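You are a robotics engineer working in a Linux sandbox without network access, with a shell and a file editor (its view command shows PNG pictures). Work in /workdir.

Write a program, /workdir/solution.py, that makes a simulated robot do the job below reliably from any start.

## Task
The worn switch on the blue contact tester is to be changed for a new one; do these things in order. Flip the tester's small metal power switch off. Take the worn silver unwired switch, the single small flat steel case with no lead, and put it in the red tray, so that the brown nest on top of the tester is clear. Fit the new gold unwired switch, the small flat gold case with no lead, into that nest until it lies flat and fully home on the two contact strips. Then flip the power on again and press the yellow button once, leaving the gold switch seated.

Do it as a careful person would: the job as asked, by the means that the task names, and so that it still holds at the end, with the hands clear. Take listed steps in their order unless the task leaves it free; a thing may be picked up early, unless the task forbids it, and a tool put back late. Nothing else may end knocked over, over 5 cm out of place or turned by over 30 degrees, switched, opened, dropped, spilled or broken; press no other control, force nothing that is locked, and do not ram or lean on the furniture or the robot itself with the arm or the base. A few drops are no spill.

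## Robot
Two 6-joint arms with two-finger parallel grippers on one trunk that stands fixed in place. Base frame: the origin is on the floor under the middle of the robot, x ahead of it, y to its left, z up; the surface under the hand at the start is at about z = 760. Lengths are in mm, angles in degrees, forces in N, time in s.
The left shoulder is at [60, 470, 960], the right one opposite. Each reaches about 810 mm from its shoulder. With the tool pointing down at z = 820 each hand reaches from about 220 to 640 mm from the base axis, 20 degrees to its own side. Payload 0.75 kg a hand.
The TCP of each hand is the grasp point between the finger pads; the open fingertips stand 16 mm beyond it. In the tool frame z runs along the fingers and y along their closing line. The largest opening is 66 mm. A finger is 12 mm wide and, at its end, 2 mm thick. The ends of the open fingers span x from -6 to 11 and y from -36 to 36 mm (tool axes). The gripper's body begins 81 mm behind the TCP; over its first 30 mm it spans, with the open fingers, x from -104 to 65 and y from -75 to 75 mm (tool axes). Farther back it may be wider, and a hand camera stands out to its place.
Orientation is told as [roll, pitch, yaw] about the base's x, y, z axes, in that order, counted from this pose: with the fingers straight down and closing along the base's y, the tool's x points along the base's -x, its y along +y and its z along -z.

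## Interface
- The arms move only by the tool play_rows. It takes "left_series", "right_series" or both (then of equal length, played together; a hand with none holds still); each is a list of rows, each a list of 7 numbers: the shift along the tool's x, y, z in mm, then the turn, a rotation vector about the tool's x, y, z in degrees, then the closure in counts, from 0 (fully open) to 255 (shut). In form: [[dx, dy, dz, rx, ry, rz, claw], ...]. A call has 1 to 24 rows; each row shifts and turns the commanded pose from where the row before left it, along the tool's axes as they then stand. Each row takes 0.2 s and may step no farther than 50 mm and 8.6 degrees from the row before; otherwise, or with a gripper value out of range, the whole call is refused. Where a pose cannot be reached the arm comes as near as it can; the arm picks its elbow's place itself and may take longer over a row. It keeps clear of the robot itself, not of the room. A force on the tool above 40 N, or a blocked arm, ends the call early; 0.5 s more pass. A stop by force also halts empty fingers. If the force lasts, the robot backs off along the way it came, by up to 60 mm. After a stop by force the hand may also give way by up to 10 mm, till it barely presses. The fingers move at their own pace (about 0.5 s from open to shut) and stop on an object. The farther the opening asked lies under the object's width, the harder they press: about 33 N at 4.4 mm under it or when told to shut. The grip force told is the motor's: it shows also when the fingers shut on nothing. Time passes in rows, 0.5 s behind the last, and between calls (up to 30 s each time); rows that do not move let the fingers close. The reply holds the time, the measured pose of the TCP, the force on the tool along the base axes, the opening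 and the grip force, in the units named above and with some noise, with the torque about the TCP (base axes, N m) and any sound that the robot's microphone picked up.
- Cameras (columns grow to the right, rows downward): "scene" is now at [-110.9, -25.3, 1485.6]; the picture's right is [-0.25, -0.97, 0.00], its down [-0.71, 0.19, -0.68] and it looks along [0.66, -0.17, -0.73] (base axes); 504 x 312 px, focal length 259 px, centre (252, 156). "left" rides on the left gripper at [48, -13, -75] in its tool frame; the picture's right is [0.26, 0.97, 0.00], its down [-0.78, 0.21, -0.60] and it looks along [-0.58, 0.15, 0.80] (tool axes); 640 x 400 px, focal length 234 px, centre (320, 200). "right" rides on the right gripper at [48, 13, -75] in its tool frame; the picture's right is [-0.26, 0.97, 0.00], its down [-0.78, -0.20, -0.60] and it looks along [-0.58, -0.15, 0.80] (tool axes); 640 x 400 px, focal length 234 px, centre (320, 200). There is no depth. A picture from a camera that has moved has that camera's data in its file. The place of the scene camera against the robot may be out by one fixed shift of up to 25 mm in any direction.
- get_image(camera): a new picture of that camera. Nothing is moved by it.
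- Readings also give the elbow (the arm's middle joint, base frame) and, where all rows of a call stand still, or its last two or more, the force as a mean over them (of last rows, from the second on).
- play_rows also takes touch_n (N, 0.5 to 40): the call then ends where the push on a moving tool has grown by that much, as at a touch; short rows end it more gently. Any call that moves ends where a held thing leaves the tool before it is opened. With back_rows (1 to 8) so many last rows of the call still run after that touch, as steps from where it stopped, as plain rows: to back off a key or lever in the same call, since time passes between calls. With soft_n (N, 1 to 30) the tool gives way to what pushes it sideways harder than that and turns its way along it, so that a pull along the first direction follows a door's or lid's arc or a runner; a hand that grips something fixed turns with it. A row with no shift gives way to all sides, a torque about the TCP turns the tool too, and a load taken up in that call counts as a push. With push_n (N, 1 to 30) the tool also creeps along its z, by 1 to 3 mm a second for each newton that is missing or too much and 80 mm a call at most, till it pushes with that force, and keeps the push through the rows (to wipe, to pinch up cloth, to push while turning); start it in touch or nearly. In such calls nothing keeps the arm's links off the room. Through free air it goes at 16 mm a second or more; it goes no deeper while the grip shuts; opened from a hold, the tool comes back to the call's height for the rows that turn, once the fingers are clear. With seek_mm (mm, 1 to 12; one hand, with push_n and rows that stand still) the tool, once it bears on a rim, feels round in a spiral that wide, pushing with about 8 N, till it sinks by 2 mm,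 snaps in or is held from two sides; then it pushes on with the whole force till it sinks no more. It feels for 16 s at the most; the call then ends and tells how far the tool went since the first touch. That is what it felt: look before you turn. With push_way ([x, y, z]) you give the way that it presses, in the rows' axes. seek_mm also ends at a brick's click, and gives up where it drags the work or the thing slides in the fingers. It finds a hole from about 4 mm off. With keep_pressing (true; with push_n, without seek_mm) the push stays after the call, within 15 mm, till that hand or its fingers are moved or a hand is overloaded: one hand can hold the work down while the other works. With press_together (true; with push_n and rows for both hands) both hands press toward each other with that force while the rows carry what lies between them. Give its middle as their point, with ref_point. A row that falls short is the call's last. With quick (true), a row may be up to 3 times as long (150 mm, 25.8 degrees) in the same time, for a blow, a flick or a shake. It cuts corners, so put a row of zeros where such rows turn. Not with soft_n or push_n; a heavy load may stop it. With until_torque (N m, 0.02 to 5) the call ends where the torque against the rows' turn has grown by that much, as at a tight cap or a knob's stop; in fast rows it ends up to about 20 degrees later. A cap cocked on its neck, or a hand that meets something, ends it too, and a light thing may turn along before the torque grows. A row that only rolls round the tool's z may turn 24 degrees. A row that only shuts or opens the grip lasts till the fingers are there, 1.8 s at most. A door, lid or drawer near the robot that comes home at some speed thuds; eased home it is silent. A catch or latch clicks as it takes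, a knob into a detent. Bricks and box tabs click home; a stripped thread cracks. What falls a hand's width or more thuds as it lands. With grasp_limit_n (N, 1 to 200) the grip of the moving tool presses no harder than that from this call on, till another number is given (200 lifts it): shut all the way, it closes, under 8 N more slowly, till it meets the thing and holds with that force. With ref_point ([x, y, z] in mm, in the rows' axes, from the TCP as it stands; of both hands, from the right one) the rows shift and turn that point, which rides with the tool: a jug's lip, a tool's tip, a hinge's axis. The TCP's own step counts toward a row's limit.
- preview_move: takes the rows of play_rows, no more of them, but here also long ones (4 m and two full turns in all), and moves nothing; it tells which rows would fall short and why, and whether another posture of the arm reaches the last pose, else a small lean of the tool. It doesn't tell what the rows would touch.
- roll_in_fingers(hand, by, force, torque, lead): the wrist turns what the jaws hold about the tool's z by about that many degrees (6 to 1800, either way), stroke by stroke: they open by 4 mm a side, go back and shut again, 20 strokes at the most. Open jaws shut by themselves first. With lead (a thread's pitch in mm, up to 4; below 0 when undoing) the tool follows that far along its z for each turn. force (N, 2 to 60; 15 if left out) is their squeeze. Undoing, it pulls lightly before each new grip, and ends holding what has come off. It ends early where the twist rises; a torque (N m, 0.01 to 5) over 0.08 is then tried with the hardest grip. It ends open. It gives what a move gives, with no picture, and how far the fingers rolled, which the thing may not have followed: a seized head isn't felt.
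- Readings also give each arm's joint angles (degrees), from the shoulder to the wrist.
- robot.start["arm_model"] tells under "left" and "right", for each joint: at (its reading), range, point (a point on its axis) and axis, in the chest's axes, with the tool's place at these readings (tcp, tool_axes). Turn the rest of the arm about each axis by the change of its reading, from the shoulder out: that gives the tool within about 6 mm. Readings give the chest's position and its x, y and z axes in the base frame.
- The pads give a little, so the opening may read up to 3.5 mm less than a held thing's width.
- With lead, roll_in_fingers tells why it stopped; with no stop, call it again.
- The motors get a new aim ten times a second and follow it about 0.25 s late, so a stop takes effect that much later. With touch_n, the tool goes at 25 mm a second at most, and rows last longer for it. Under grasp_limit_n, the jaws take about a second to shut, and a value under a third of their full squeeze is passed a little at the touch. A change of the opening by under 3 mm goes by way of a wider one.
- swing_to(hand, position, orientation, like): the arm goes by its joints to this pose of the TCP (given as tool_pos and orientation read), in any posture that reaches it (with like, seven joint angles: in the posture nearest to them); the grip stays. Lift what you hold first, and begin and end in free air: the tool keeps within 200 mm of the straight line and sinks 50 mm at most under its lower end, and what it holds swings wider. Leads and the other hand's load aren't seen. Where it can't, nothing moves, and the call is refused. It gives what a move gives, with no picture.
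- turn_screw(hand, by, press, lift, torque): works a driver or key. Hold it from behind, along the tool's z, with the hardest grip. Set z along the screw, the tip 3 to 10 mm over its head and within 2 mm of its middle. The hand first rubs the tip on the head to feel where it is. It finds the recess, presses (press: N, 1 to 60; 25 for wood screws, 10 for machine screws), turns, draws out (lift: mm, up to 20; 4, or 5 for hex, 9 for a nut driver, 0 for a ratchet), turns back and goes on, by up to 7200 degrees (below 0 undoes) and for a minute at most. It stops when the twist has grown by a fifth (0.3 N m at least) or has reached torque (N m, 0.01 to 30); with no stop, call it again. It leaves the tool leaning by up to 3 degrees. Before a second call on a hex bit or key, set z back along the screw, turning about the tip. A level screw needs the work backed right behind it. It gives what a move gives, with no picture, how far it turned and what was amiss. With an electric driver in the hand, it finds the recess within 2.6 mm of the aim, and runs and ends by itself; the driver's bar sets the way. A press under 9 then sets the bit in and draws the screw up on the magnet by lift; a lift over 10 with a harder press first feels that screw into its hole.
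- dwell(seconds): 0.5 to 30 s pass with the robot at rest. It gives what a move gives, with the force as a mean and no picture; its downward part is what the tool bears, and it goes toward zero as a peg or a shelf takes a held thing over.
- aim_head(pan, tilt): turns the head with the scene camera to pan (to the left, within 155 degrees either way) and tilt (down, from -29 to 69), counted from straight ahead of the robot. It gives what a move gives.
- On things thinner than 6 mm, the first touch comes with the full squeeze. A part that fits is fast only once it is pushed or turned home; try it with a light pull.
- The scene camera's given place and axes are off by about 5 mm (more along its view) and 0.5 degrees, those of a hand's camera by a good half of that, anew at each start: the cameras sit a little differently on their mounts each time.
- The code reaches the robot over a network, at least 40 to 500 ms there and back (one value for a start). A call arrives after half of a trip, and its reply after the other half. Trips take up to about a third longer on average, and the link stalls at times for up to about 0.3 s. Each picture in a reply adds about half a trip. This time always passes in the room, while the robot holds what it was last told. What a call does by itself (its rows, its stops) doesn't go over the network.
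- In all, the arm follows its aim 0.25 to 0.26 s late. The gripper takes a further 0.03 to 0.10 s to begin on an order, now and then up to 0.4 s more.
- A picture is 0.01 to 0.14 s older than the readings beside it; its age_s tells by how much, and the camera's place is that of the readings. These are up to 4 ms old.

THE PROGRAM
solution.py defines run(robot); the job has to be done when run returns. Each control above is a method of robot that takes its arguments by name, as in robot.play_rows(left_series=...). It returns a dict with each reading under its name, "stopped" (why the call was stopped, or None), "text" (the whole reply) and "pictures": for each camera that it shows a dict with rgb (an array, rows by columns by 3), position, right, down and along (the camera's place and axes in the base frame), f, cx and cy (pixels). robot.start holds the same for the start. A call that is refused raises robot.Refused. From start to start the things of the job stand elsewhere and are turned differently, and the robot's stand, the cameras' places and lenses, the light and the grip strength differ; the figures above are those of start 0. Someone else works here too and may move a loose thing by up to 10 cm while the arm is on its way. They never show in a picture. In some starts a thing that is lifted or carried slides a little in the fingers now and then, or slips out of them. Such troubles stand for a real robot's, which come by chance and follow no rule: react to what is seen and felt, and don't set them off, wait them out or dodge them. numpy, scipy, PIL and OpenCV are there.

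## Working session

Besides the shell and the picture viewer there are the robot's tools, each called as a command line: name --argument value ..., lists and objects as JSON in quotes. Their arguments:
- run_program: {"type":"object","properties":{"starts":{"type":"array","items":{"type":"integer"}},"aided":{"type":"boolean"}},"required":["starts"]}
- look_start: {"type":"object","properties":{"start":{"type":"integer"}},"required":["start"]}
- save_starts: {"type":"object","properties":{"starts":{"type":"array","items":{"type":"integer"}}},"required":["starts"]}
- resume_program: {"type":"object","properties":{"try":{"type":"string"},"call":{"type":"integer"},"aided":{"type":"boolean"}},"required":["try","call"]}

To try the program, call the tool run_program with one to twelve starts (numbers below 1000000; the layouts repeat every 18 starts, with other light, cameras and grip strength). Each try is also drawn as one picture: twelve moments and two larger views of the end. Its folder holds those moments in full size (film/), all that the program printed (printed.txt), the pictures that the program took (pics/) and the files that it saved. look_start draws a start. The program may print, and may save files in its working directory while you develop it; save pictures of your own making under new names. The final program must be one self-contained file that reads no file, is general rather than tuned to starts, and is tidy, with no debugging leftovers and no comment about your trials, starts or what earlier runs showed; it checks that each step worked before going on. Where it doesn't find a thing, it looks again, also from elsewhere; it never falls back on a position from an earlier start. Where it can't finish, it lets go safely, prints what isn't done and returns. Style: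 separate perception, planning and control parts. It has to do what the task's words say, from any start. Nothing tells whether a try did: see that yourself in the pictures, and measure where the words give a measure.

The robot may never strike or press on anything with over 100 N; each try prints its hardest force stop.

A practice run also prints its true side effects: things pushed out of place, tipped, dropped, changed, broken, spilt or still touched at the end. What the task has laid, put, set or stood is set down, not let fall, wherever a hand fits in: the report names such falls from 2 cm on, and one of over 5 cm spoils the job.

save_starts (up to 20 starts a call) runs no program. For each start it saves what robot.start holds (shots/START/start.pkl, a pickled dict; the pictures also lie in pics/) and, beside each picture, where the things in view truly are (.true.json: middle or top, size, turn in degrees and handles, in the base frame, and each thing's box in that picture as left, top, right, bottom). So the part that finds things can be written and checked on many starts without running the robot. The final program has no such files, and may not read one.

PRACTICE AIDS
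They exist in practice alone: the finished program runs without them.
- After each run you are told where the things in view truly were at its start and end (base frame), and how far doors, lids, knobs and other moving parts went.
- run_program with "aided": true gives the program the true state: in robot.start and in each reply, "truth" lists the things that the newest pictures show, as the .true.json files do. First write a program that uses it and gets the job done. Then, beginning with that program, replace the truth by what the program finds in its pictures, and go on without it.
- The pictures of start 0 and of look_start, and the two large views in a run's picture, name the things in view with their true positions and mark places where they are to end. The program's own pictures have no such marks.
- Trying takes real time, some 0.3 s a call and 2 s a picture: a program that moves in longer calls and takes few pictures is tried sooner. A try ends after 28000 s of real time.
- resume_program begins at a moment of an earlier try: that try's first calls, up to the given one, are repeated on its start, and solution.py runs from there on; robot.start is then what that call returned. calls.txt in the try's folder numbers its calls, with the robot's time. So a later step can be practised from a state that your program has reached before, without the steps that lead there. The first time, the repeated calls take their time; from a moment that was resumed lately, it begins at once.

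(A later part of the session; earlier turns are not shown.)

View /workdir/dev/a.png

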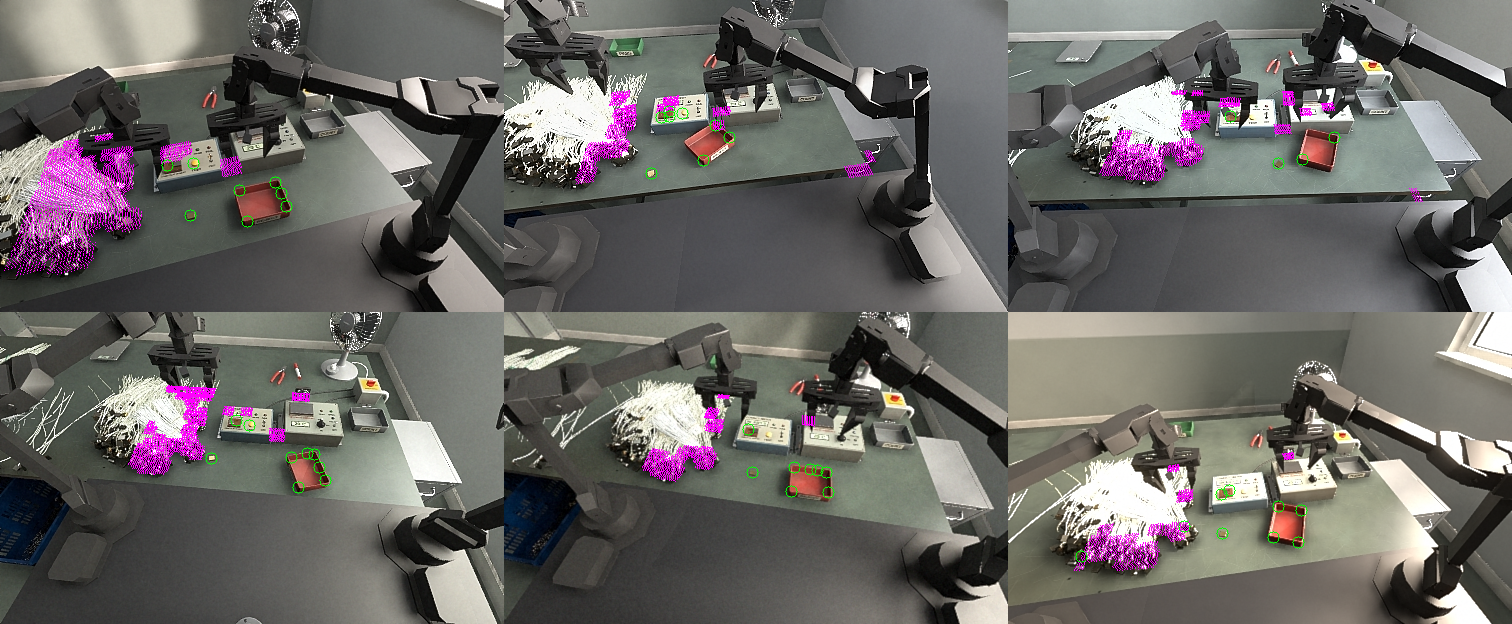

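```bash
cd /workdir; ls; wc -l src/*.py dev/*.py; cat dev/build.sh; cat src/a_geometry.py
```

```text
__pycache__
dev
pics
runs
shots
solution.py
src
start0
   156 src/a_geometry.py
   387 src/b_perception.py
   245 src/c_planning.py
   181 src/d_control.py
   392 src/e_job.py
    58 dev/ba.py
    15 dev/base.py
    18 dev/expA.py
    50 dev/expB.py
    16 dev/expC.py
    64 dev/fing.py
    78 dev/fitm.py
    19 dev/kin.py
    19 dev/lib.py
     9 dev/m2.py
     9 dev/mlog.py
    26 dev/mock.py
     5 dev/mont.py
    12 dev/summ.py
    18 dev/t1.py
    17 dev/t10.py
    15 dev/t11.py
    21 dev/t12.py
     8 dev/t13.py
    19 dev/t14.py
    21 dev/t15.py
    25 dev/t2.py
    13 dev/t3.py
    17 dev/t4.py
     7 dev/t5.py
    12 dev/t6.py
    16 dev/t7.py
     9 dev/t8.py
     9 dev/t9.py
    58 dev/z_debug.py
  2044 total
#!/bin/bash
# usage: build.sh [files to append]
cd /workdir
cat src/[a-z]*.py "$@" > solution.py
python3 -m py_compile solution.py && wc -l solution.py
"""Change the worn silver switch on the blue contact tester for the new gold one.

The arms' readings are millimetres and degrees off, so the tester itself is the ruler: its
outlines are fitted to the hand cameras' pictures, which tells where a hand truly is, and the
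switch cases and the tray are found in that frame.  Lengths are in mm, angles in degrees.

Parts: geometry and shapes, perception, planning, control, the job.
"""
from collections import namedtuple
from copy import copy
from functools import lru_cache
from itertools import product

import cv2
import numpy as np
from scipy.ndimage import gaussian_filter1d, maximum_filter
from scipy.spatial import cKDTree
from scipy.spatial.transform import Rotation

# ======================================================================================
# Geometry and shapes
# ======================================================================================

UP = np.array([0.0, 0.0, 1.0])
FINGERS_DOWN = np.diag([-1.0, 1.0, -1.0])


def turn(rotation_vector):
    return Rotation.from_rotvec(rotation_vector, degrees=True).as_matrix()


def turn_between(start, end):
    """Rotation vector, in base axes, that takes one orientation to another."""
    return Rotation.from_matrix(end @ start.T).as_rotvec(degrees=True)


def wrap(angle, period=360.0):
    return (angle + period / 2) % period - period / 2


def compass(angle):
    return np.array([np.cos(np.radians(angle)), np.sin(np.radians(angle)), 0.0])


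def bearing(vector):
    return np.degrees(np.arctan2(vector[1], vector[0]))


def length(vector):
    return np.linalg.norm(vector, axis=-1)


def lattice(half_spans, step):
    """Offsets on a regular grid that reaches half_spans either way along x, y and z."""
    axes = [np.arange(-(span // step), span // step + 1) * step for span in half_spans]
    return np.stack(np.meshgrid(*axes, indexing="ij"), -1).reshape(-1, 3)


class Pose:
    """A rigid frame: origin p and axes R (as columns)."""

    def __init__(self, p, R=None):
        self.p = np.array(p, float)
        self.R = np.eye(3) if R is None else R

    @classmethod
    def level(cls, p, yaw):
        return cls(p, turn(UP * yaw))

    @property
    def yaw(self):
        return bearing(self.R[:, 0])

    @property
    def tilt(self):
        return np.degrees(np.arccos(min(1.0, abs(self.R[2, 2]))))

    def __matmul__(self, other):
        return Pose(self.place(other.p), self.R @ other.R)

    def inverse(self):
        return Pose(-self.R.T @ self.p, self.R.T)

    def place(self, points):
        return np.asarray(points, float) @ self.R.T + self.p

    def local(self, points):
        return (np.asarray(points, float) - self.p) @ self.R

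    def shifted(self, offset):
        return Pose(self.p + offset, self.R)


def block(xs, ys, zs):
    return np.array([[x, y, z] for z in zs for x in xs for y in ys], float)


def drum(x, y, radius, zs):
    return np.array([[x, y, z] + radius * compass(a) for z in zs for a in range(0, 360, 20)])


# A part is a convex solid.  Its tint weighs log(R, G, B) so that the part outscores its
# surroundings; PLAIN stands for a contrast of any kind.
Part = namedtuple("Part", "corners tint")
PLAIN, WARM, RED, DARK = (0, 0, 0), (1, 0, -1), (1, -1, 0), (-0.15, -0.15, -0.15)

BENCH_Z = 760.0

# The tester's frame: origin in the middle of the nest's pocket, level with the nest's rim;
# x towards the display, y to the left, z up.
RIM_HEIGHT = 72.0
PANEL_Z, POCKET_Z = -9.2, -2.0
NEST_HALF = np.array([22.4, 27.3])
POCKET_HALF = np.array([12.5, 15.0])
HOUSING_X, HOUSING_Y = (-47.0, 107.0), (-159.0, 55.0)
BUTTON_TOP = np.array([-3.0, -72.0, -0.6])
TESTER_MIDDLE = np.array([20.0, -50.0, 0.0])
DISPLAY_MIDDLE = np.array([63.0, -12.0, PANEL_Z + 0.6])
LEVER_PIVOT = np.array([-3.0, -125.0, -6.0])
LEVER_LENGTH, LEVER_THROW = 22.0, 18.0
HOUSING = block(HOUSING_X, HOUSING_Y, (-RIM_HEIGHT, 0))
TESTER_PARTS = (
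    Part(block((-43.7, 103.8), (-155.5, 51.8), [PANEL_Z]), WARM),
    Part(block((48.4, 77.7), (-62.8, 38.7), [PANEL_Z + 0.6]), DARK),
    Part(block((-22.4, 22.4), (-27.35, 27.35), (PANEL_Z, -0.35)), RED),
    Part(drum(*BUTTON_TOP[:2], 11.8, (PANEL_Z + 0.5, BUTTON_TOP[2])), WARM),
)

# A switch case's frame: origin in the middle of its underside, x along its length.
CASE_SIZE = np.array([24.0, 19.0, 8.0])
CASE_PARTS = (
    Part(block((-11.6, 11.6), (-9.1, 9.1), [7.7]), PLAIN),
    Part(block((-11.8, 11.8), (-9.3, 9.3), (0.5, 7.5)), PLAIN),
)

# The tray's frame: origin in the middle of its underside, x along its length.
TRAY_HALF, TRAY_HEIGHT, TRAY_FLOOR = np.array([75.0, 60.0]), 40.0, 3.0
TRAY_PARTS = (Part(block((-74, 74), (-59, 59), (0, TRAY_HEIGHT)), RED),)

# One finger in the tool's frame, with y counted outwards from its pad.
FINGER_END = np.array([[8, 0.26, 16], [-2, 0, 15.2], [12.75, 12.7, -9.5], [-10.7, 2.35, -9.5]])
FINGER_HULLS = (
    np.array([[8, 0, 16], [-2, 0, 15.2], [14, 16, -16], [-27, 7, -58], [21, 0, -58],
              [21, 30, -58], [-27, 30, -40]], float),
    np.array([[13, 10, -22], [16, 22, -27], [24, 30, -38], [27, 30, -50], [24, 31, -60],
              [11, 38, -66], [-27, 30, -58], [25, 0, -50]], float),
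)
FULL_OPENING = 66.0
TIP, TIP_HALF_WIDTH = np.array([3.0, 0.0, 16.0]), 5.0
GRIPPER_BODY = np.vstack([lattice((85, 75, 0), 17.0) + [-19, 0, -81],
                          lattice((20, 40, 0), 20.0) + [50, 0, -65]])


def both_fingers(points, opening):
    """The given points of one finger, placed on each of the two."""
    return [(points + [0, opening / 2, 0]) * [1, side, 1] for side in (-1, 1)]
```

```bash
cd /workdir; cat src/b_perception.py
```

```text
# ======================================================================================
# Perception
# ======================================================================================

Outline = namedtuple("Outline", "points tangents tints parts sides")
Fit = namedtuple("Fit", "pose outline seen matched")
Sighting = namedtuple("Sighting", "pose quality warmth")

# Takes log(R, G, B) to brightness and two colour differences of like weight.
OPPONENT = np.array([[0.33, 0.33, 0.33], [1.3, -1.3, 0.0], [0.5, 0.5, -1.0]], np.float32).T


def camera_pose(picture):
    axes = np.column_stack([picture["right"], picture["down"], picture["along"]])
    return Pose(picture["position"], Rotation.from_matrix(axes).as_matrix())


class View:
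    """A picture, the camera's pose as best known, and which pixels the fingers leave clear."""

    def __init__(self, picture, pose):
        self.rgb = np.asarray(picture["rgb"], np.float32)
        self.log = np.log(self.rgb + 12)
        self.pose = pose
        self.focal = picture["f"]
        self.centre = np.array([picture["cx"], picture["cy"]]) - 0.5
        self.clear = np.zeros(self.rgb.shape[:2], np.uint8)
        self.clear[3:-3, 3:-3] = 1

    def hide(self, solids):
        for corners in solids:
            hull = cv2.convexHull(np.rint(self.project(corners)).astype(np.int32))
            cv2.fillConvexPoly(self.clear, hull, 0)
            cv2.polylines(self.clear, [hull], True, 0, 5)

    def project(self, points):
        local = self.pose.local(points)
        return local[..., :2] * self.focal / np.maximum(local[..., 2:], 5.0) + self.centre

    def pixels_per_mm(self, point):
        return self.focal / max(self.pose.local(point)[2], 30.0)

    def pick(self, image, pixels):
        """Nearest-pixel values; places outside the picture read its border."""
        cols = np.clip(pixels[..., 0] + 0.5, 0, image.shape[1] - 1).astype(np.intp)
        rows = np.clip(pixels[..., 1] + 0.5, 0, image.shape[0] - 1).astype(np.intp)
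        return image[rows, cols]

    def sees(self, pixels):
        return self.pick(self.clear, pixels) > 0

    def sample(self, image, pixels):
        """Interpolated values at a two-dimensional array of pixels."""
        return cv2.remap(image, pixels.astype(np.float32), None, cv2.INTER_LINEAR,
                         borderMode=cv2.BORDER_REPLICATE)

    def colour(self, points):
        """Median RGB at those of the points that are in sight, or None."""
        pixels = self.project(points)
        pixels = pixels[self.sees(pixels)]
        return np.median(self.pick(self.rgb, pixels), axis=0) if len(pixels) >= 4 else None


def trace_outline(view, pose, parts, spacing):
    """Points along the parts' silhouettes, in the model's frame, about spacing pixels apart."""
    pieces = []
    for number, part in enumerate(parts):
        pixels = view.project(pose.place(part.corners))
        hull = cv2.convexHull(pixels.astype(np.float32), returnPoints=False)[:, 0]
        for a, b in zip(hull, np.roll(hull, -1)):
            count = int(np.clip(length(pixels[b] - pixels[a]) / spacing, 1, 60))
            edge = part.corners[b] - part.corners[a]
            steps = (np.arange(count)[:, None] + 0.5) / count
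            pieces.append((part.corners[a] + steps * edge, np.tile(edge / length(edge), (count, 1)),
                           np.tile(part.tint, (count, 1)), np.full(count, number),
                           np.full(count, len(pieces))))
    return Outline(*(np.concatenate(column) for column in zip(*pieces)))


def project_outline(view, pose, outline):
    """The outline's points in the base frame, their pixels and outward normals there."""
    points = pose.place(outline.points)
    pixels = view.project(points)
    along = view.project(points + outline.tangents @ pose.R.T) - pixels
    normals = along[:, ::-1] * [1, -1] / (length(along)[:, None] + 1e-9)
    return points, pixels, normals


def contrast(difference, tints):
    """Strength of an inside-minus-outside difference of log colours, by each point's tint."""
    if tints.any():
        return (difference * tints).sum(-1)
    return length(difference @ OPPONENT)


def probe(view, pose, outline, offsets, slack, full=0.2):
    """Edge evidence from 0 to 1 for each offset of the model (rows) and outline point (columns).

    slack is how far (mm) an edge may lie from the outline; hidden points give NaN.
    """
    gap = max(1.2, slack * view.pixels_per_mm(pose.p))
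    image = cv2.GaussianBlur(view.log, (0, 0), 0.4 * gap)
    points, _, normals = project_outline(view, pose, outline)
    evidence = []
    for chunk in np.array_split(offsets, 1 + len(offsets) * len(points) // 200000):
        pixels = view.project(points + chunk[:, None])
        inner, outer = pixels - gap * normals, pixels + gap * normals
        strength = contrast(view.pick(image, inner) - view.pick(image, outer), outline.tints)
        evidence.append(np.where(view.sees(inner) & view.sees(outer),
                                 np.clip(strength / full, -0.5, 1), np.nan))
    return np.concatenate(evidence)


def find_edges(view, pixels, normals, tints, reach):
    """Sub-pixel distance along each normal to the best edge within reach, or NaN."""
    steps = np.arange(-reach - 3, reach + 3.1, 0.5)
    probes = pixels[:, None] + steps[:, None] * normals[:, None]
    slope = gaussian_filter1d(view.sample(view.log, probes), 1.8, axis=1, order=1)
    strength = contrast(-slope, tints[:, None]) * view.sees(probes)
    peaks = (strength == maximum_filter(strength, (1, 3))) & (abs(steps) <= reach)
    best = np.clip((peaks * strength / (1 + (steps / reach) ** 2)).argmax(1), 6, len(steps) - 7)
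    rows = np.arange(len(pixels))

    # The edge's middle is taken on the plain colours, as logarithms pull it to the dark side.
    colours = view.sample(view.rgb, probes)
    jump = colours[rows, best + 3] - colours[rows, best - 3]
    rise = gaussian_filter1d((colours * jump[:, None]).sum(-1), 1.0, axis=1, order=1)
    window = best[:, None] + np.arange(-3, 4)
    weights = np.maximum(rise[rows[:, None], window], 0) ** 2 + 1e-9
    distance = (weights * steps[window]).sum(1) / weights.sum(1)
    found = peaks[rows, best] & (strength[rows, best] > 0.008)
    return np.where(found, distance, np.nan)


def fit_pose(view, parts, pose, freedom, reaches, spacing=4):
    """Move a model from pose until its outline lies on the picture's edges.

    freedom is how far it may plausibly shift along (mm) and turn about (degrees) the base's
    x, y and z; reaches are the shrinking widths (pixels) of the search for edges.
    """
    start, change = pose, np.zeros(6)
    stiffness = np.diag(1 / np.maximum(freedom, 1e-3) ** 2)
    for reach in reaches:
        outline = trace_outline(view, pose, parts, spacing)
        _, pixels, normals = project_outline(view, pose, outline)
        distance = find_edges(view, pixels, normals, outline.tints, reach)
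        found = np.isfinite(distance)
        edges = pixels + np.nan_to_num(distance)[:, None] * normals
        for scale in reach * np.array([0.6, 0.4, 0.25, 0.2, 0.2]):
            points = pose.place(outline.points)
            here = view.project(points)
            miss = ((edges - here) * normals).sum(1)
            gain = np.column_stack([((view.project(points + 0.1 * axis) - here) * normals).sum(1)
                                    for axis in np.eye(3)]) / 0.1
            jacobian = np.hstack([gain, np.radians(np.cross(points - pose.p, gain))])
            weighted = jacobian.T * (found / (1 + (miss / scale) ** 2) ** 2)
            change += np.linalg.solve(weighted @ jacobian + stiffness,
                                      weighted @ miss - stiffness @ change)
            pose = Pose(start.p + change[:3], turn(change[3:]) @ start.R)
    return Fit(pose, outline, view.sees(pixels), found & (abs(miss) < 0.5 * reach))


def distinct_best(scores, places, count, apart):
    """Indices of up to count top scores whose places lie apart from one another."""
    scores, chosen = np.array(scores, float), []
    while len(chosen) < count and np.isfinite(scores).any():
        chosen.append(int(np.nanargmax(scores)))
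        scores[length(places - places[chosen[-1]]) < apart] = np.nan
    return chosen


def plan_view(view, height, pitch):
    """The bench as seen from above at this height: places, log colours and what is in sight."""
    xs, ys = np.arange(150, 800, pitch), np.arange(-550, 550, pitch)
    places = np.stack(np.meshgrid(xs, ys, [height], indexing="ij"), -1)[:, :, 0]
    pixels = view.project(places)
    return places, view.sample(view.log, pixels), view.sees(pixels)


def find_spots(view, height, tint, size, count):
    """Places at this height where a patch of about this size stands out in this tint."""
    places, colours, seen = plan_view(view, height, size / 8)
    value = colours @ np.float32(tint)
    relief = cv2.GaussianBlur(value, (0, 0), 2.0) - cv2.GaussianBlur(value, (0, 0), 7.0)
    peaks = (relief == maximum_filter(relief, 7)) & seen & (relief > 0.02)
    return places[peaks][np.argsort(-relief[peaks])[:count]]


# ---- the fingers ---------------------------------------------------------------------

def fit_fingers(view, tool, opening):
    """Where the open fingers are in a view whose camera was placed by the nominal mount.

    Returns their pose and the share of their outline that lies on edges.
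    """
    parts = [Part(corners, PLAIN) for corners in both_fingers(FINGER_END, opening)]
    outline = trace_outline(view, tool, parts, 4)
    outline = Outline(*(column[outline.points[:, 2] > -9.4] for column in outline))
    offsets = lattice((10, 10, 10), 1.0) @ tool.R.T
    evidence = probe(view, tool, outline, offsets, 0.7, full=0.4)
    scores = np.nanmean(evidence, 1) - 0.0005 * length(offsets) ** 2
    best = None
    for index in distinct_best(scores, offsets, 6, 3.0):
        fit = fit_pose(view, parts, tool.shifted(offsets[index]), [3, 3, 3, 0.4, 0.4, 0.4],
                       (6, 4, 3, 2, 2), spacing=3)
        real = fit.outline.points[:, 2] > -9.4
        shares = [fit.matched[real & (fit.outline.sides == side)].mean()
                  for side in np.unique(fit.outline.sides[real])]
        if best is None or np.mean(shares) > best[1]:
            best = fit.pose, np.mean(shares)
    return best


# ---- the tester ----------------------------------------------------------------------

def part_scores(evidence, outline):
    """Mean evidence of each part, with hidden points counting as none."""
    return np.stack([np.nan_to_num(evidence[:, outline.parts == part]).mean(1)
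                     for part in np.unique(outline.parts)], 1)


def search_tester(view):
    """Rough poses of the tester in a view, from its button or its nest; likeliest first."""
    offsets = lattice((6, 6, 0), 3.0)
    level = BENCH_Z + RIM_HEIGHT - 4
    seeds = [(spot, BUTTON_TOP * [1, 1, 0]) for spot in find_spots(view, level, WARM, 24, 8)]
    seeds += [(spot, np.zeros(3)) for spot in find_spots(view, level, RED, 50, 5)]
    scores, poses = [], []
    for spot, feature in seeds:
        for yaw in range(-90, 91, 6):
            pose = Pose.level(spot + 4 * UP - turn(UP * yaw) @ feature, yaw)
            outline = trace_outline(view, pose, TESTER_PARTS, 3)
            panel, _, nest, knob = part_scores(probe(view, pose, outline, offsets, 4.0), outline).T
            score = np.minimum(nest, knob) + np.minimum(2 * panel, nest)
            scores.append(score.max())
            poses.append(pose.shifted(offsets[score.argmax()]))
    best = distinct_best(scores, np.array([pose.p for pose in poses]), 3, 60.0)
    return [fit_pose(view, TESTER_PARTS, poses[index], [8, 8, 0, 0, 0, 5], (3, 2, 2), 2).pose
            for index in best if scores[index] > 0.6]


def track_tester(view, expected, doubt):
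    """The tester's exact pose in a hand's view, within doubt (mm) of expected, or None."""
    def refine(pose, reaches):
        return fit_pose(view, TESTER_PARTS, pose, [doubt / 2] * 3 + [doubt / 8] * 3, reaches)

    step = max(2.5, doubt / 9)
    outline = trace_outline(view, expected, TESTER_PARTS, 9)
    offsets = lattice((doubt, doubt, doubt * 0.6), step)
    scores = part_scores(probe(view, expected, outline, offsets, step), outline).sum(1)
    fits = [refine(expected.shifted(offsets[index]), (10, 7, 4, 2.5, 2))
            for index in distinct_best(scores, offsets, 3, 2.5 * step)]
    fits.append(refine(expected, (7, 4, 2.5, 2)))
    best = refine(max(fits, key=lambda fit: fit.matched.sum()).pose, (5, 3, 2, 2))
    sides = np.bincount(best.outline.sides, best.matched)
    parts = np.bincount(best.outline.parts, best.matched)
    sound = (best.matched.sum() >= max(40, 0.6 * best.seen.sum())
             and (sides >= 3).sum() >= 4 and (parts >= 6).sum() >= 2)
    return best.pose if sound else None


def read_display(view, tester):
    """The display's inkiness from 0 to 1 on a grid, NaN where hidden; None if mostly hidden."""
    pixels = view.project(tester.place(DISPLAY_MIDDLE + lattice((6, 42, 0), 1.0)))
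    seen = view.sees(pixels)
    if seen.mean() < 0.6:
        return None
    brightness = view.sample(view.rgb, pixels[None])[0].mean(-1)
    return np.where(seen, 1 - brightness / np.percentile(brightness[seen], 90), np.nan)


def shows_text(ink):
    return np.nanpercentile(ink, 90) > 0.25


def same_text(ink, other):
    both = np.isfinite(ink + other)
    return np.corrcoef(ink[both], other[both])[0, 1] > 0.55


# ---- the tray and the clutter ----------------------------------------------------------

def turned_grids(centre, span, pitch, step):
    """Square grids of places round centre, turned step by step through half a circle."""
    grid = lattice((span, span, 0), pitch)
    grid = grid.reshape(round(len(grid) ** 0.5), -1, 3)
    return [(yaw, Pose.level(centre, yaw).place(grid)) for yaw in range(0, 180, step)]


def find_tray(view, centre, span):
    """The red tray's pose on the bench within span of centre, or None."""
    redness = view.log @ np.float32(RED)
    redness = np.clip((redness - np.median(redness) - 0.22) / 0.12, -1, 1) * view.clear
    best_share, best_pose = 0.25, None
    for yaw, places in turned_grids(np.r_[centre[:2], BENCH_Z], span + 60, 5.0, 6):
        plan = view.sample(redness, view.project(places + TRAY_HEIGHT / 2 * UP))
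        share = cv2.blur(plan, (27, 33), borderType=cv2.BORDER_CONSTANT)
        if share.max() > best_share:
            best_share, best_pose = share.max(), Pose.level(places[share == share.max()][0], yaw)
    if best_pose is None:
        return None
    reaches = np.maximum(view.pixels_per_mm(best_pose.p) * np.array([25, 18, 12, 8, 5, 3]), 2)
    fits = [fit_pose(view, TRAY_PARTS, Pose.level(best_pose.p, best_pose.yaw + quarter),
                     [20, 20, 2, 0, 0, 15], reaches) for quarter in (0, 90)]
    best = max(fits, key=lambda fit: fit.matched.sum())
    return best.pose if best.matched.sum() > 0.5 * best.seen.sum() else None


def find_clutter(view):
    """Places on the bench that lie in a broad patch of fine detail, such as a bunch of wires."""
    places, colours, seen = plan_view(view, BENCH_Z + 10, 4.0)
    brightness = colours.mean(-1)
    detail = cv2.blur(abs(brightness - cv2.blur(brightness, (3, 3))), (3, 3)) > 0.035
    broad = cv2.morphologyEx(np.uint8(detail & seen), cv2.MORPH_OPEN, np.ones((11, 11), np.uint8))
    return places[broad > 0]


# ---- the switch cases ------------------------------------------------------------------

def case_like_places(view, centre, span):
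    """Scores and rough poses of even, case-sized rectangles that lie on the level of centre."""
    colours = cv2.GaussianBlur(view.log, (0, 0), 0.7) @ OPPONENT
    found = []
    for yaw, places in turned_grids(centre, span + 15, 1.5, 10):
        pixels = view.project(places + CASE_SIZE[2] * UP)
        plan = view.sample(colours, pixels)
        face = cv2.blur(plan, (9, 13))
        rough = np.sqrt(abs(cv2.blur(plan ** 2, (9, 13)) - face ** 2).sum(-1))
        ends, flanks = cv2.blur(plan, (9, 1)), cv2.blur(plan, (1, 13))
        rims = [np.roll(ends, step, 0) for step in (-9, 9)]
        rims += [np.roll(flanks, step, 1) for step in (-7, 7)]
        contrasts = np.array([length(rim - face) for rim in rims])
        contrasts /= contrasts + 0.12 + 3 * rough
        score = contrasts.mean(0) + contrasts.min(0)
        score *= (cv2.blur(view.sees(pixels) * 1.0, (9, 13)) > 0.9) & (length(places - centre) <= span)
        peaks = (score == maximum_filter(score, 7)) & (score > 0.6)
        found += zip(score[peaks], (Pose.level(place, yaw) for place in places[peaks]))
    scores, places = [score for score, _ in found], np.array([pose.p for _, pose in found])
    return [found[index] for index in distinct_best(scores, places, 10, 10.0)]


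def fit_case(view, pose, freedom):
    """The case model drawn onto the edges near pose, and how well it lies on them (0 to 1)."""
    scale = view.pixels_per_mm(pose.p)
    reaches = np.maximum(scale * np.array([3.0, 2.0, 1.4, 1.0, 1.0]), 1.6)
    fit = fit_pose(view, CASE_PARTS, pose, freedom, reaches, spacing=max(1.5, 1.2 * scale))
    return fit.pose, fit.matched.sum() / max(fit.seen.sum(), 0.6 * len(fit.seen))


def warmth(view, case):
    """How much redder than blue a case's top face is, as a logarithm."""
    colour = view.colour(case.place(lattice((8, 6, 0), 2.0) + CASE_SIZE[2] * UP))
    return 0.0 if colour is None else np.log((colour[0] + 8) / (colour[2] + 8))


def find_cases(view, centre, span):
    """Sightings of the cases that lie on the level of centre, within span of it."""
    sightings = []
    for score, rough in case_like_places(view, centre, span):
        pose, share = max((fit_case(view, Pose.level(rough.p, rough.yaw + quarter),
                                    [4, 4, 0.5, 2, 2, 15]) for quarter in (0, 90)),
                          key=lambda result: result[1])
        sightings.append(Sighting(pose, score + share, warmth(view, pose)))
    return sightings


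def fit_held_case(view, tool, grip):
    """The held case's pose in the tool's frame, starting from the grip as last known."""
    close_up = copy(view)
    close_up.pose = tool.inverse() @ view.pose
    return fit_case(close_up, grip, [3, 0.5, 0.5, 0.5, 2, 2])


def fit_seated_case(view, tester):
    """Pose in the tester's frame of the case that lies about in the pocket, and the fit's share."""
    starts = [tester @ Pose.level(offset + POCKET_Z * UP, 90) for offset in lattice((2, 2, 0), 2.0)]
    pose, share = max((fit_case(view, start, [4, 4, 0.3, 4, 4, 10]) for start in starts),
                      key=lambda result: result[1])
    return tester.inverse() @ pose, share


def room_in_pocket(case):
    """The least gap between a case, given in the tester's frame, and the pocket's walls."""
    corners = case.place(block((-0.5, 0.5), (-0.5, 0.5), [0]) * CASE_SIZE)
    return (POCKET_HALF - abs(corners[:, :2])).min()
```

```bash
cd /workdir; cat src/c_planning.py src/d_control.py
```

```text
# ======================================================================================
# Planning
# ======================================================================================

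TRAVEL_Z = BENCH_Z + 115.0
GRASP_OPENING = 48.0
LEANS = (0, 8, 16, 24, 32)

# Where a case may be set down: spots for the middle of its underside, each with a cost, the
# yaws that it may have there, and by how much it may tilt as it touches down.
Site = namedtuple("Site", "spots yaws tilts")
Option = namedtuple("Option", "cost arm pose")


class Chain:
    """The kinematics of one arm, in the frame of its motors' readings."""

    USED = [0, 1, 3, 4, 5, 6]

    def __init__(self, start, side):
        model = start["arm_model"][side]
        chest = Pose(start["chest position"], np.array(start["chest axes"], float).T)
        axes = np.array(model["axis"], float)[self.USED] @ chest.R.T
        self.axes = axes / length(axes)[:, None]
        self.points = chest.place(model["point"])[self.USED]
        self.home = np.array(model["at"], float)[self.USED]
        tool_axes = Rotation.from_matrix(np.array(model["tool_axes"], float).T).as_matrix()
        self.tool = chest @ Pose(model["tcp"], tool_axes)
        self.shoulder, elbow, wrist = self.points[[1, 2, 4]]
        self.wrist = self.tool.local(wrist)
        self.arm_length = length(elbow - self.shoulder) + length(wrist - elbow)

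    def forward(self, joints):
        """The tool's pose and its Jacobian (mm and degrees per degree)."""
        carried, axes, points = Pose([0, 0, 0]), [], []
        for axis, point, R in zip(self.axes, self.points,
                                  turn(self.axes * (joints - self.home)[:, None])):
            axes.append(carried.R @ axis)
            points.append(carried.place(point))
            carried = carried @ Pose(point - R @ point, R)
        tool = carried @ self.tool
        return tool, np.hstack([np.radians(np.cross(axes, tool.p - points)), axes]).T

    def spare_reach(self, pose):
        return self.arm_length - length(pose.place(self.wrist) - self.shoulder)

    def inverse(self, pose, guess):
        """The joints near guess that give this pose, drawn in where it is beyond a safe reach."""
        outwards = pose.place(self.wrist) - self.shoulder
        pose = pose.shifted(outwards / length(outwards) * min(0, self.spare_reach(pose) - 6))
        joints = np.array(guess, float)
        for _ in range(40):
            tool, jacobian = self.forward(joints)
            error = np.r_[pose.p - tool.p, turn_between(tool.R, pose.R)]
            if abs(error).max() < 0.02:
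                break
            step = np.linalg.solve(jacobian.T @ jacobian + 1e-4 * np.eye(6), jacobian.T @ error)
            joints += step / max(1.0, abs(step).max() / 20)
        return wrap(joints)

    def posture(self, pose):
        """The joints for a pose with the elbow up and the forearm hardly rolled."""
        guess = self.home.copy()
        guess[0] += self.axes[0, 2] * wrap(self.outwards(pose) - self.outwards(self.tool))
        guess[5] += bearing(self.forward(guess)[0].R[:, 1]) - bearing(pose.R[:, 1])
        return self.inverse(pose, guess)

    def outwards(self, pose):
        return bearing(pose.place(self.wrist) - self.shoulder)


class Workplace:
    """What stands on the bench, as far as it bears on where cases lie and hands fit."""

    def __init__(self, tester, tray, clutter):
        self.tester, self.tray = tester, tray
        self.clutter = cKDTree(clutter[:, :2])

    def over_tester(self, points, margin=0.0):
        x, y, _ = self.tester.local(points).T
        return ((x > HOUSING_X[0] - margin) & (x < HOUSING_X[1] + margin)
                & (y > HOUSING_Y[0] - margin) & (y < HOUSING_Y[1] + margin))

    def over_nest(self, points, margin=0.0):
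        return (abs(self.tester.local(points)[..., :2]) < NEST_HALF + margin).all(-1)

    def over_tray(self, points, margin=0.0):
        return (abs(self.tray.local(points)[..., :2]) < TRAY_HALF + margin).all(-1)

    def support(self, point):
        """Height of what a case would lie on at this point."""
        if self.over_tester(point):
            return self.tester.p[2] + (0 if self.over_nest(point) else PANEL_Z)
        return BENCH_Z + (TRAY_FLOOR if self.over_tray(point) else 0)

    def relief(self, points, margin):
        """Height of the tallest obstacle within margin of each point."""
        local, rim = self.tester.local(points), self.tester.p[2]
        lever = length((local - LEVER_PIVOT)[:, :2]) < 9 + margin
        button = length((local - BUTTON_TOP)[:, :2]) < 12 + margin
        walls = self.over_tray(points, margin) & ~self.over_tray(points, -7 - margin)
        return np.select(
            [lever, button | self.over_nest(points, margin), self.over_tester(points, margin), walls],
            [rim + LEVER_PIVOT[2] + LEVER_LENGTH, rim, rim + PANEL_Z, BENCH_Z + TRAY_HEIGHT], BENCH_Z)

    def crowding(self, pose, opening):
        """A cost for how far a hand at this pose would reach into or near other things."""
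        points = pose.place(hand_points(opening))
        depths = [np.clip(self.relief(points, margin) - points[:, 2], 0, 10).max()
                  for margin in (2, 8, 16)]
        wires = (self.clutter.query(points[:, :2])[0] < 10) & (points[:, 2] < BENCH_Z + 75)
        return np.dot(depths, [20, 4, 1]) + 150 * wires.mean()

    def nest_site(self):
        return Site([(self.tester.p, 0)], self.tester.yaw + np.array([90, 270]), [0])

    def tray_site(self):
        offsets = lattice((1, 1, 0), 1.0) * [30, 16, 0]
        spots = [(self.tray.place(offset + TRAY_FLOOR * UP), length(offset) / 4) for offset in offsets]
        return Site(spots, np.arange(0, 360, 30), [0, -12, 12])

    def handover_site(self, other_case):
        """Free spots of the bench between the two arms."""
        points = lattice((40, 100, 0), 20.0) + [300, 30, BENCH_Z]
        room = np.minimum(self.clutter.query(points[:, :2])[0], length(points - other_case))
        costs = np.maximum(0, 80 - room) + abs(points[:, 1]) / 10 + abs(points[:, 0] - 320) / 10
        for margin in (20, 40, 60, 80):
            costs += 25 * (self.over_tray(points, margin) | self.over_tester(points, margin))
        return Site([(points[index], 0) for index in np.argsort(costs)[:2]], [90, 270], [0])


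@lru_cache
def hand_points(opening):
    """Points of the fingers and the gripper's body, in the tool's frame."""
    edges = [TIP + share * (FINGER_HULLS[0][2:] - TIP) for share in (0.15, 0.3, 0.5, 0.75, 1)]
    finger = np.vstack([FINGER_HULLS[0][:2] + [0, 2, 0], *edges, FINGER_HULLS[1]])
    return np.vstack([*both_fingers(finger, opening), GRIPPER_BODY])


def stance(point, heading, lean):
    """The tool's pose with the fingertips' lowest edge on the level of point and centred there.

    The camera is behind the fingers as seen along heading, the closing line is level and across
    it, and the fingertips lean ahead by lean.
    """
    axes = turn(UP * heading) @ turn([0, -lean, 0]) @ FINGERS_DOWN
    return Pose(point + UP * TIP_HALF_WIDTH * abs(axes[2, 0]) - axes @ TIP, axes)


def heading_of(pose):
    return wrap(bearing(pose.R[:, 1]) - 90)


def raised(pose):
    """The pose drawn back along the fingers until they are clear of everything on the bench."""
    shortfall = max(0.0, TRAVEL_Z - pose.place(TIP)[2])
    return pose.shifted(pose.R[:, 2] * shortfall / pose.R[2, 2])


def strain(arm, pose):
    """A cost for a posture: a stretched arm is unsteady, and a leaning or turned hand sees less."""
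    reading = arm.as_reading(pose)
    spare = arm.chain.spare_reach(reading)
    roll = abs(wrap(heading_of(pose) - arm.chain.outwards(reading)))
    if spare < 12 or roll > 150:
        return np.inf
    return (max(0, 65 - spare, spare - 270) ** 2 / 40 + pose.tilt ** 2 / 50
            + (abs(heading_of(pose)) + roll) / 15)


def cheapest(options):
    return min(options, key=lambda option: option.cost, default=Option(np.inf, None, None))


def cheapest_clear(options, workplace, opening):
    """The cheapest option once crowding is counted too."""
    best = Option(np.inf, None, None)
    for option in sorted(options, key=lambda option: option.cost):
        if option.cost >= best.cost:
            break
        cost = option.cost + workplace.crowding(option.pose, opening)
        best = cheapest([best, option._replace(cost=cost)])
    return best


def plan_setting_down(arm, workplace, site, twist, lean):
    """How to set down a case that was gripped with this lean and twist (heading less its yaw)."""
    options = []
    for (spot, cost), yaw, tilt in product(site.spots, site.yaws, site.tilts):
        if 0 <= lean + tilt <= LEANS[-1] + 1:
            pose = stance(spot, yaw + twist, lean + tilt)
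            options.append(Option(cost + abs(tilt) / 2 + strain(arm, pose), arm, pose))
    return cheapest_clear(options, workplace, 32.0)


def plan_grasp(arms, workplace, case, site, shunned=()):
    """The arm and grasp that best take a case to a site; shunned grasps have failed before."""
    options = []
    for lean, arm, twist in product(LEANS, arms, (0, 90, 180, 270)):
        pose = stance(np.r_[case.p[:2], workplace.support(case.p)], case.yaw + twist, lean)
        cost = strain(arm, pose) + 30 * sum(length(turn_between(pose.R, axes)) < 30 for axes in shunned)
        if cost < cheapest(options).cost:
            cost += workplace.crowding(pose, GRASP_OPENING)
        if cost < cheapest(options).cost:
            cost += plan_setting_down(arm, workplace, site, twist, lean).cost
            options.append(Option(cost, arm, pose))
    return cheapest(options)


def plan_transfer(arms, workplace, case, goal, handover, shunned):
    """A grasp and a site: the goal itself, or the handover site if going direct is too awkward."""
    direct = plan_grasp(arms, workplace, case, goal, shunned)
    if direct.cost > 60:
        stopover = plan_grasp(arms, workplace, case, handover, shunned)
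        onward = plan_grasp(arms, workplace, Pose.level(handover.spots[0][0], 90), goal)
        if stopover.cost + onward.cost + 30 < direct.cost:
            return stopover, handover
    return direct, goal


def search_pattern(last_known, hints):
    """Points to look at for a lost thing: where it was, round there, then all over the bench."""
    around = [last_known + 90 * compass(angle) for angle in (180, 90, 270, 0)]
    everywhere = lattice((70, 280, 0), 70.0)[::2] + [340, 30, BENCH_Z]
    return [last_known, *hints, *around, *sorted(everywhere, key=lambda p: length(p - last_known))]


def plan_vantage(arms, target, height, swing=0.0, holding=False):
    """A pose this high over target from which the camera sees it between the open fingers, or
    beneath what they hold; swing turns the view for a look from elsewhere."""
    options = []
    for arm, lean, heading in product(arms, range(0, 51, 10), range(-60, 61, 15)):
        pose = stance(target, heading, lean)
        sight = pose.R @ (TIP + [30 if holding else 6, 0, 0] - arm.camera)
        pose = pose.shifted(sight * max(height, TRAVEL_Z - target[2]) / sight[2])
        options.append(Option(strain(arm, pose) + abs(heading - swing) / 2.5, arm, pose))
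    return cheapest(options)


def plan_touch(arms, point, headings):
    """The easiest way to bring the fingertips to a point, with one of these headings."""
    poses = [stance(point, heading, lean) for heading in headings for lean in range(0, 41, 5)]
    return cheapest(Option(strain(arm, pose), arm, pose) for arm in arms for pose in poses)


# ======================================================================================
# Control
# ======================================================================================

class Arm:
    """One arm: its true pose as far as the pictures have told it, and moves in that frame."""

    def __init__(self, robot, side):
        self.robot, self.side = robot, side
        self.chain = Chain(robot.start, side)
        self.take_in(robot.start)
        self.aim, self.closure = self.joints, 0
        self.shift, self.twist, self.fingertips = np.zeros(3), np.eye(3), np.zeros(3)
        self.mount = self.reading.inverse() @ camera_pose(robot.start["pictures"][side])
        self.portraits = [robot.start["pictures"][side]["rgb"]]
        self.rest = stance(np.array([270, self.chain.shoulder[1] * 0.75, BENCH_Z + 280]), 0, 0)

    # ---- what is known of the arm ----

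    def take_in(self, reply):
        angles = Rotation.from_euler("xyz", reply[f"{self.side}_orientation"], degrees=True)
        self.reading = Pose(reply[f"{self.side}_tool_pos"], angles.as_matrix() @ FINGERS_DOWN)
        self.joints = self.chain.inverse(
            self.reading, np.array(reply[f"{self.side}_joint angles"])[Chain.USED])
        self.opening = reply[f"{self.side}_width"]

    @property
    def hand(self):
        """The frame that carries the camera; the fingers stand a little off it."""
        return Pose(self.reading.p + self.shift, self.twist @ self.reading.R)

    @property
    def pose(self):
        return self.hand @ Pose(self.fingertips)

    @property
    def camera(self):
        return self.mount.p - self.fingertips

    @property
    def holding(self):
        return self.closure == 255 and self.opening > 3.0

    @property
    def parked(self):
        return length(self.pose.p - self.rest.p) < 40

    def as_reading(self, pose):
        return Pose(pose.place(-self.fingertips) - self.shift, self.twist.T @ pose.R)

    def correct(self, error):
        """Take on a correction that carries where the hand was thought to be to where it is."""
        hand = error @ self.hand
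        self.shift, self.twist = hand.p - self.reading.p, hand.R @ self.reading.R.T

    def look(self):
        """A view from the hand's camera; the first few also tell how it sits to the fingers."""
        calibrating = self.closure == 0 and len(self.portraits) < 5
        if calibrating:
            self.take_in(self.robot.dwell(seconds=1.0))
        picture = self.robot.get_image(camera=self.side)["pictures"][self.side]
        if calibrating:
            self.calibrate(picture)
        self.reading = camera_pose(picture) @ self.mount.inverse()
        view = View(picture, self.hand @ self.mount)
        view.hide([self.pose.place(finger) for hull in FINGER_HULLS
                   for finger in both_fingers(hull, self.opening)])
        return view

    def calibrate(self, picture):
        """In the mean of several pictures the room blurs while the open fingers stay sharp."""
        self.portraits.append(picture["rgb"])
        blend = View({**picture, "rgb": np.mean(self.portraits, axis=0)}, self.mount)
        fingers, share = fit_fingers(blend, Pose([0, 0, 0]), FULL_OPENING)
        if share > 0.7:
            self.fingertips = fingers.place(TIP) - TIP

    # ---- moves ----

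    def leverage(self, joints):
        """How far the tool sinks (mm) for a degree of the shoulder."""
        return -self.chain.forward(joints)[1][2, 1]

    def within_backlash(self, slack, joints):
        """Friction holds each joint up to so far behind its command; most of all the shoulder,
        and the more so the farther it reaches."""
        most = np.array([0.14, 0.6 + self.leverage(joints) / 17.5, 0.5, 0.13, 0.24, 0.18])
        return np.clip(slack, -most, most)

    def play(self, rows):
        """Play rows; False if they were cut short."""
        for first in range(0, len(rows), 24):
            series = [[*map(float, row), self.closure] for row in rows[first:first + 24]]
            reply = self.robot.play_rows(**{f"{self.side}_series": series})
            self.take_in(reply)
            if reply["stopped"] or any("out of reach" in key for key in reply):
                self.aim = self.joints
                return False
        return True

    def trace(self, goals):
        """Joint postures along straight lines through the goals, slowing into each."""
        path, here, joints = [], self.reading, self.joints
        for goal in goals:
            end = self.chain.posture(goal)
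            count = max(length(goal.p - here.p) / 28, abs(end - joints).max() / 6)
            shares = np.linspace(0, 1, int(count) + 2)[1:]
            if count > 0.5:
                shares = np.r_[shares[:-1], 1 - np.array([0.4, 0.1, 0]) / len(shares)]
            for share in shares:
                guess = joints + share * (end - joints)
                pose = Pose(here.p + share * (goal.p - here.p), self.chain.forward(guess)[0].R)
                path.append(self.chain.inverse(pose, guess))
            here, joints = goal, end
        return path

    def move(self, *goals, press=0.0):
        """Go through the goals in one sweep, taking up the joints' backlash on the way.

        With press the shoulder is then told to sink so many mm more, which the soft arm turns
        into about as many newtons on what it meets.
        """
        joints, slack, aims = self.joints, self.aim - self.joints, [self.aim]
        for posture in self.trace([self.as_reading(goal) for goal in goals]):
            slack = self.within_backlash(slack, posture) + 12 * (posture - joints)
            joints, slack = posture, self.within_backlash(slack, posture)
            aims.append(joints + slack)
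        if press:
            aims.append(aims[-1] + [0, press / self.leverage(joints), 0, 0, 0, 0])
        self.aim = aims[-1]
        poses = [self.chain.forward(aim)[0] for aim in aims]
        whole = self.play([row for step in zip(poses, poses[1:]) for row in rows_between(*step)])
        if not press:
            self.aim = self.joints + self.within_backlash(self.aim - self.joints, self.joints)
        return whole

    def settle(self, goal, across=1.5, upright=2.5, tries=6):
        """Move to a goal and correct until the tool is within these distances of it."""
        for _ in range(tries):
            miss = self.pose.p - goal.p
            askew = length(turn_between(self.pose.R, goal.R))
            if length(miss[:2]) <= across and abs(miss[2]) <= upright and askew < 2:
                break
            self.move(goal)

    def travel(self, goal):
        """Go to a goal over everything on the bench; False if the arm was stopped on the way."""
        here = self.pose
        if length((goal.p - here.p)[:2]) < 15 and length(turn_between(here.R, goal.R)) < 12:
            return self.move(goal)
        return self.move(*[raised(end) for end in (here, goal) if raised(end).p[2] > end.p[2] + 5],
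                         goal)

    def touch_down(self, goal, doubt):
        """Sink to a goal, and up to doubt (mm) beyond, until something bears the tool."""
        for depth in np.arange(0, doubt + 1, 5.0):
            self.move(goal.shifted(-depth * UP), press=7.0)
            if self.pose.p[2] > goal.p[2] - depth - 2.5:
                return True
        return False

    def grip(self, opening):
        closure = round(255 * (1 - opening / FULL_OPENING))
        if closure != self.closure:
            self.closure = closure
            self.play([np.zeros(6)])

    def park(self):
        for _ in range(3):
            if not self.parked:
                self.travel(self.rest)


def rows_between(start, end):
    """The fewest rows (without closure) that take a command from one pose to another."""
    twist = Rotation.from_matrix(start.R.T @ end.R).as_rotvec(degrees=True)
    count = 1 + int(max(length(end.p - start.p) / 49, length(twist) / 8.5))
    return [np.r_[(end.p - start.p) @ start.R @ turn(twist * step / count), twist] / count
            for step in range(count)]
```

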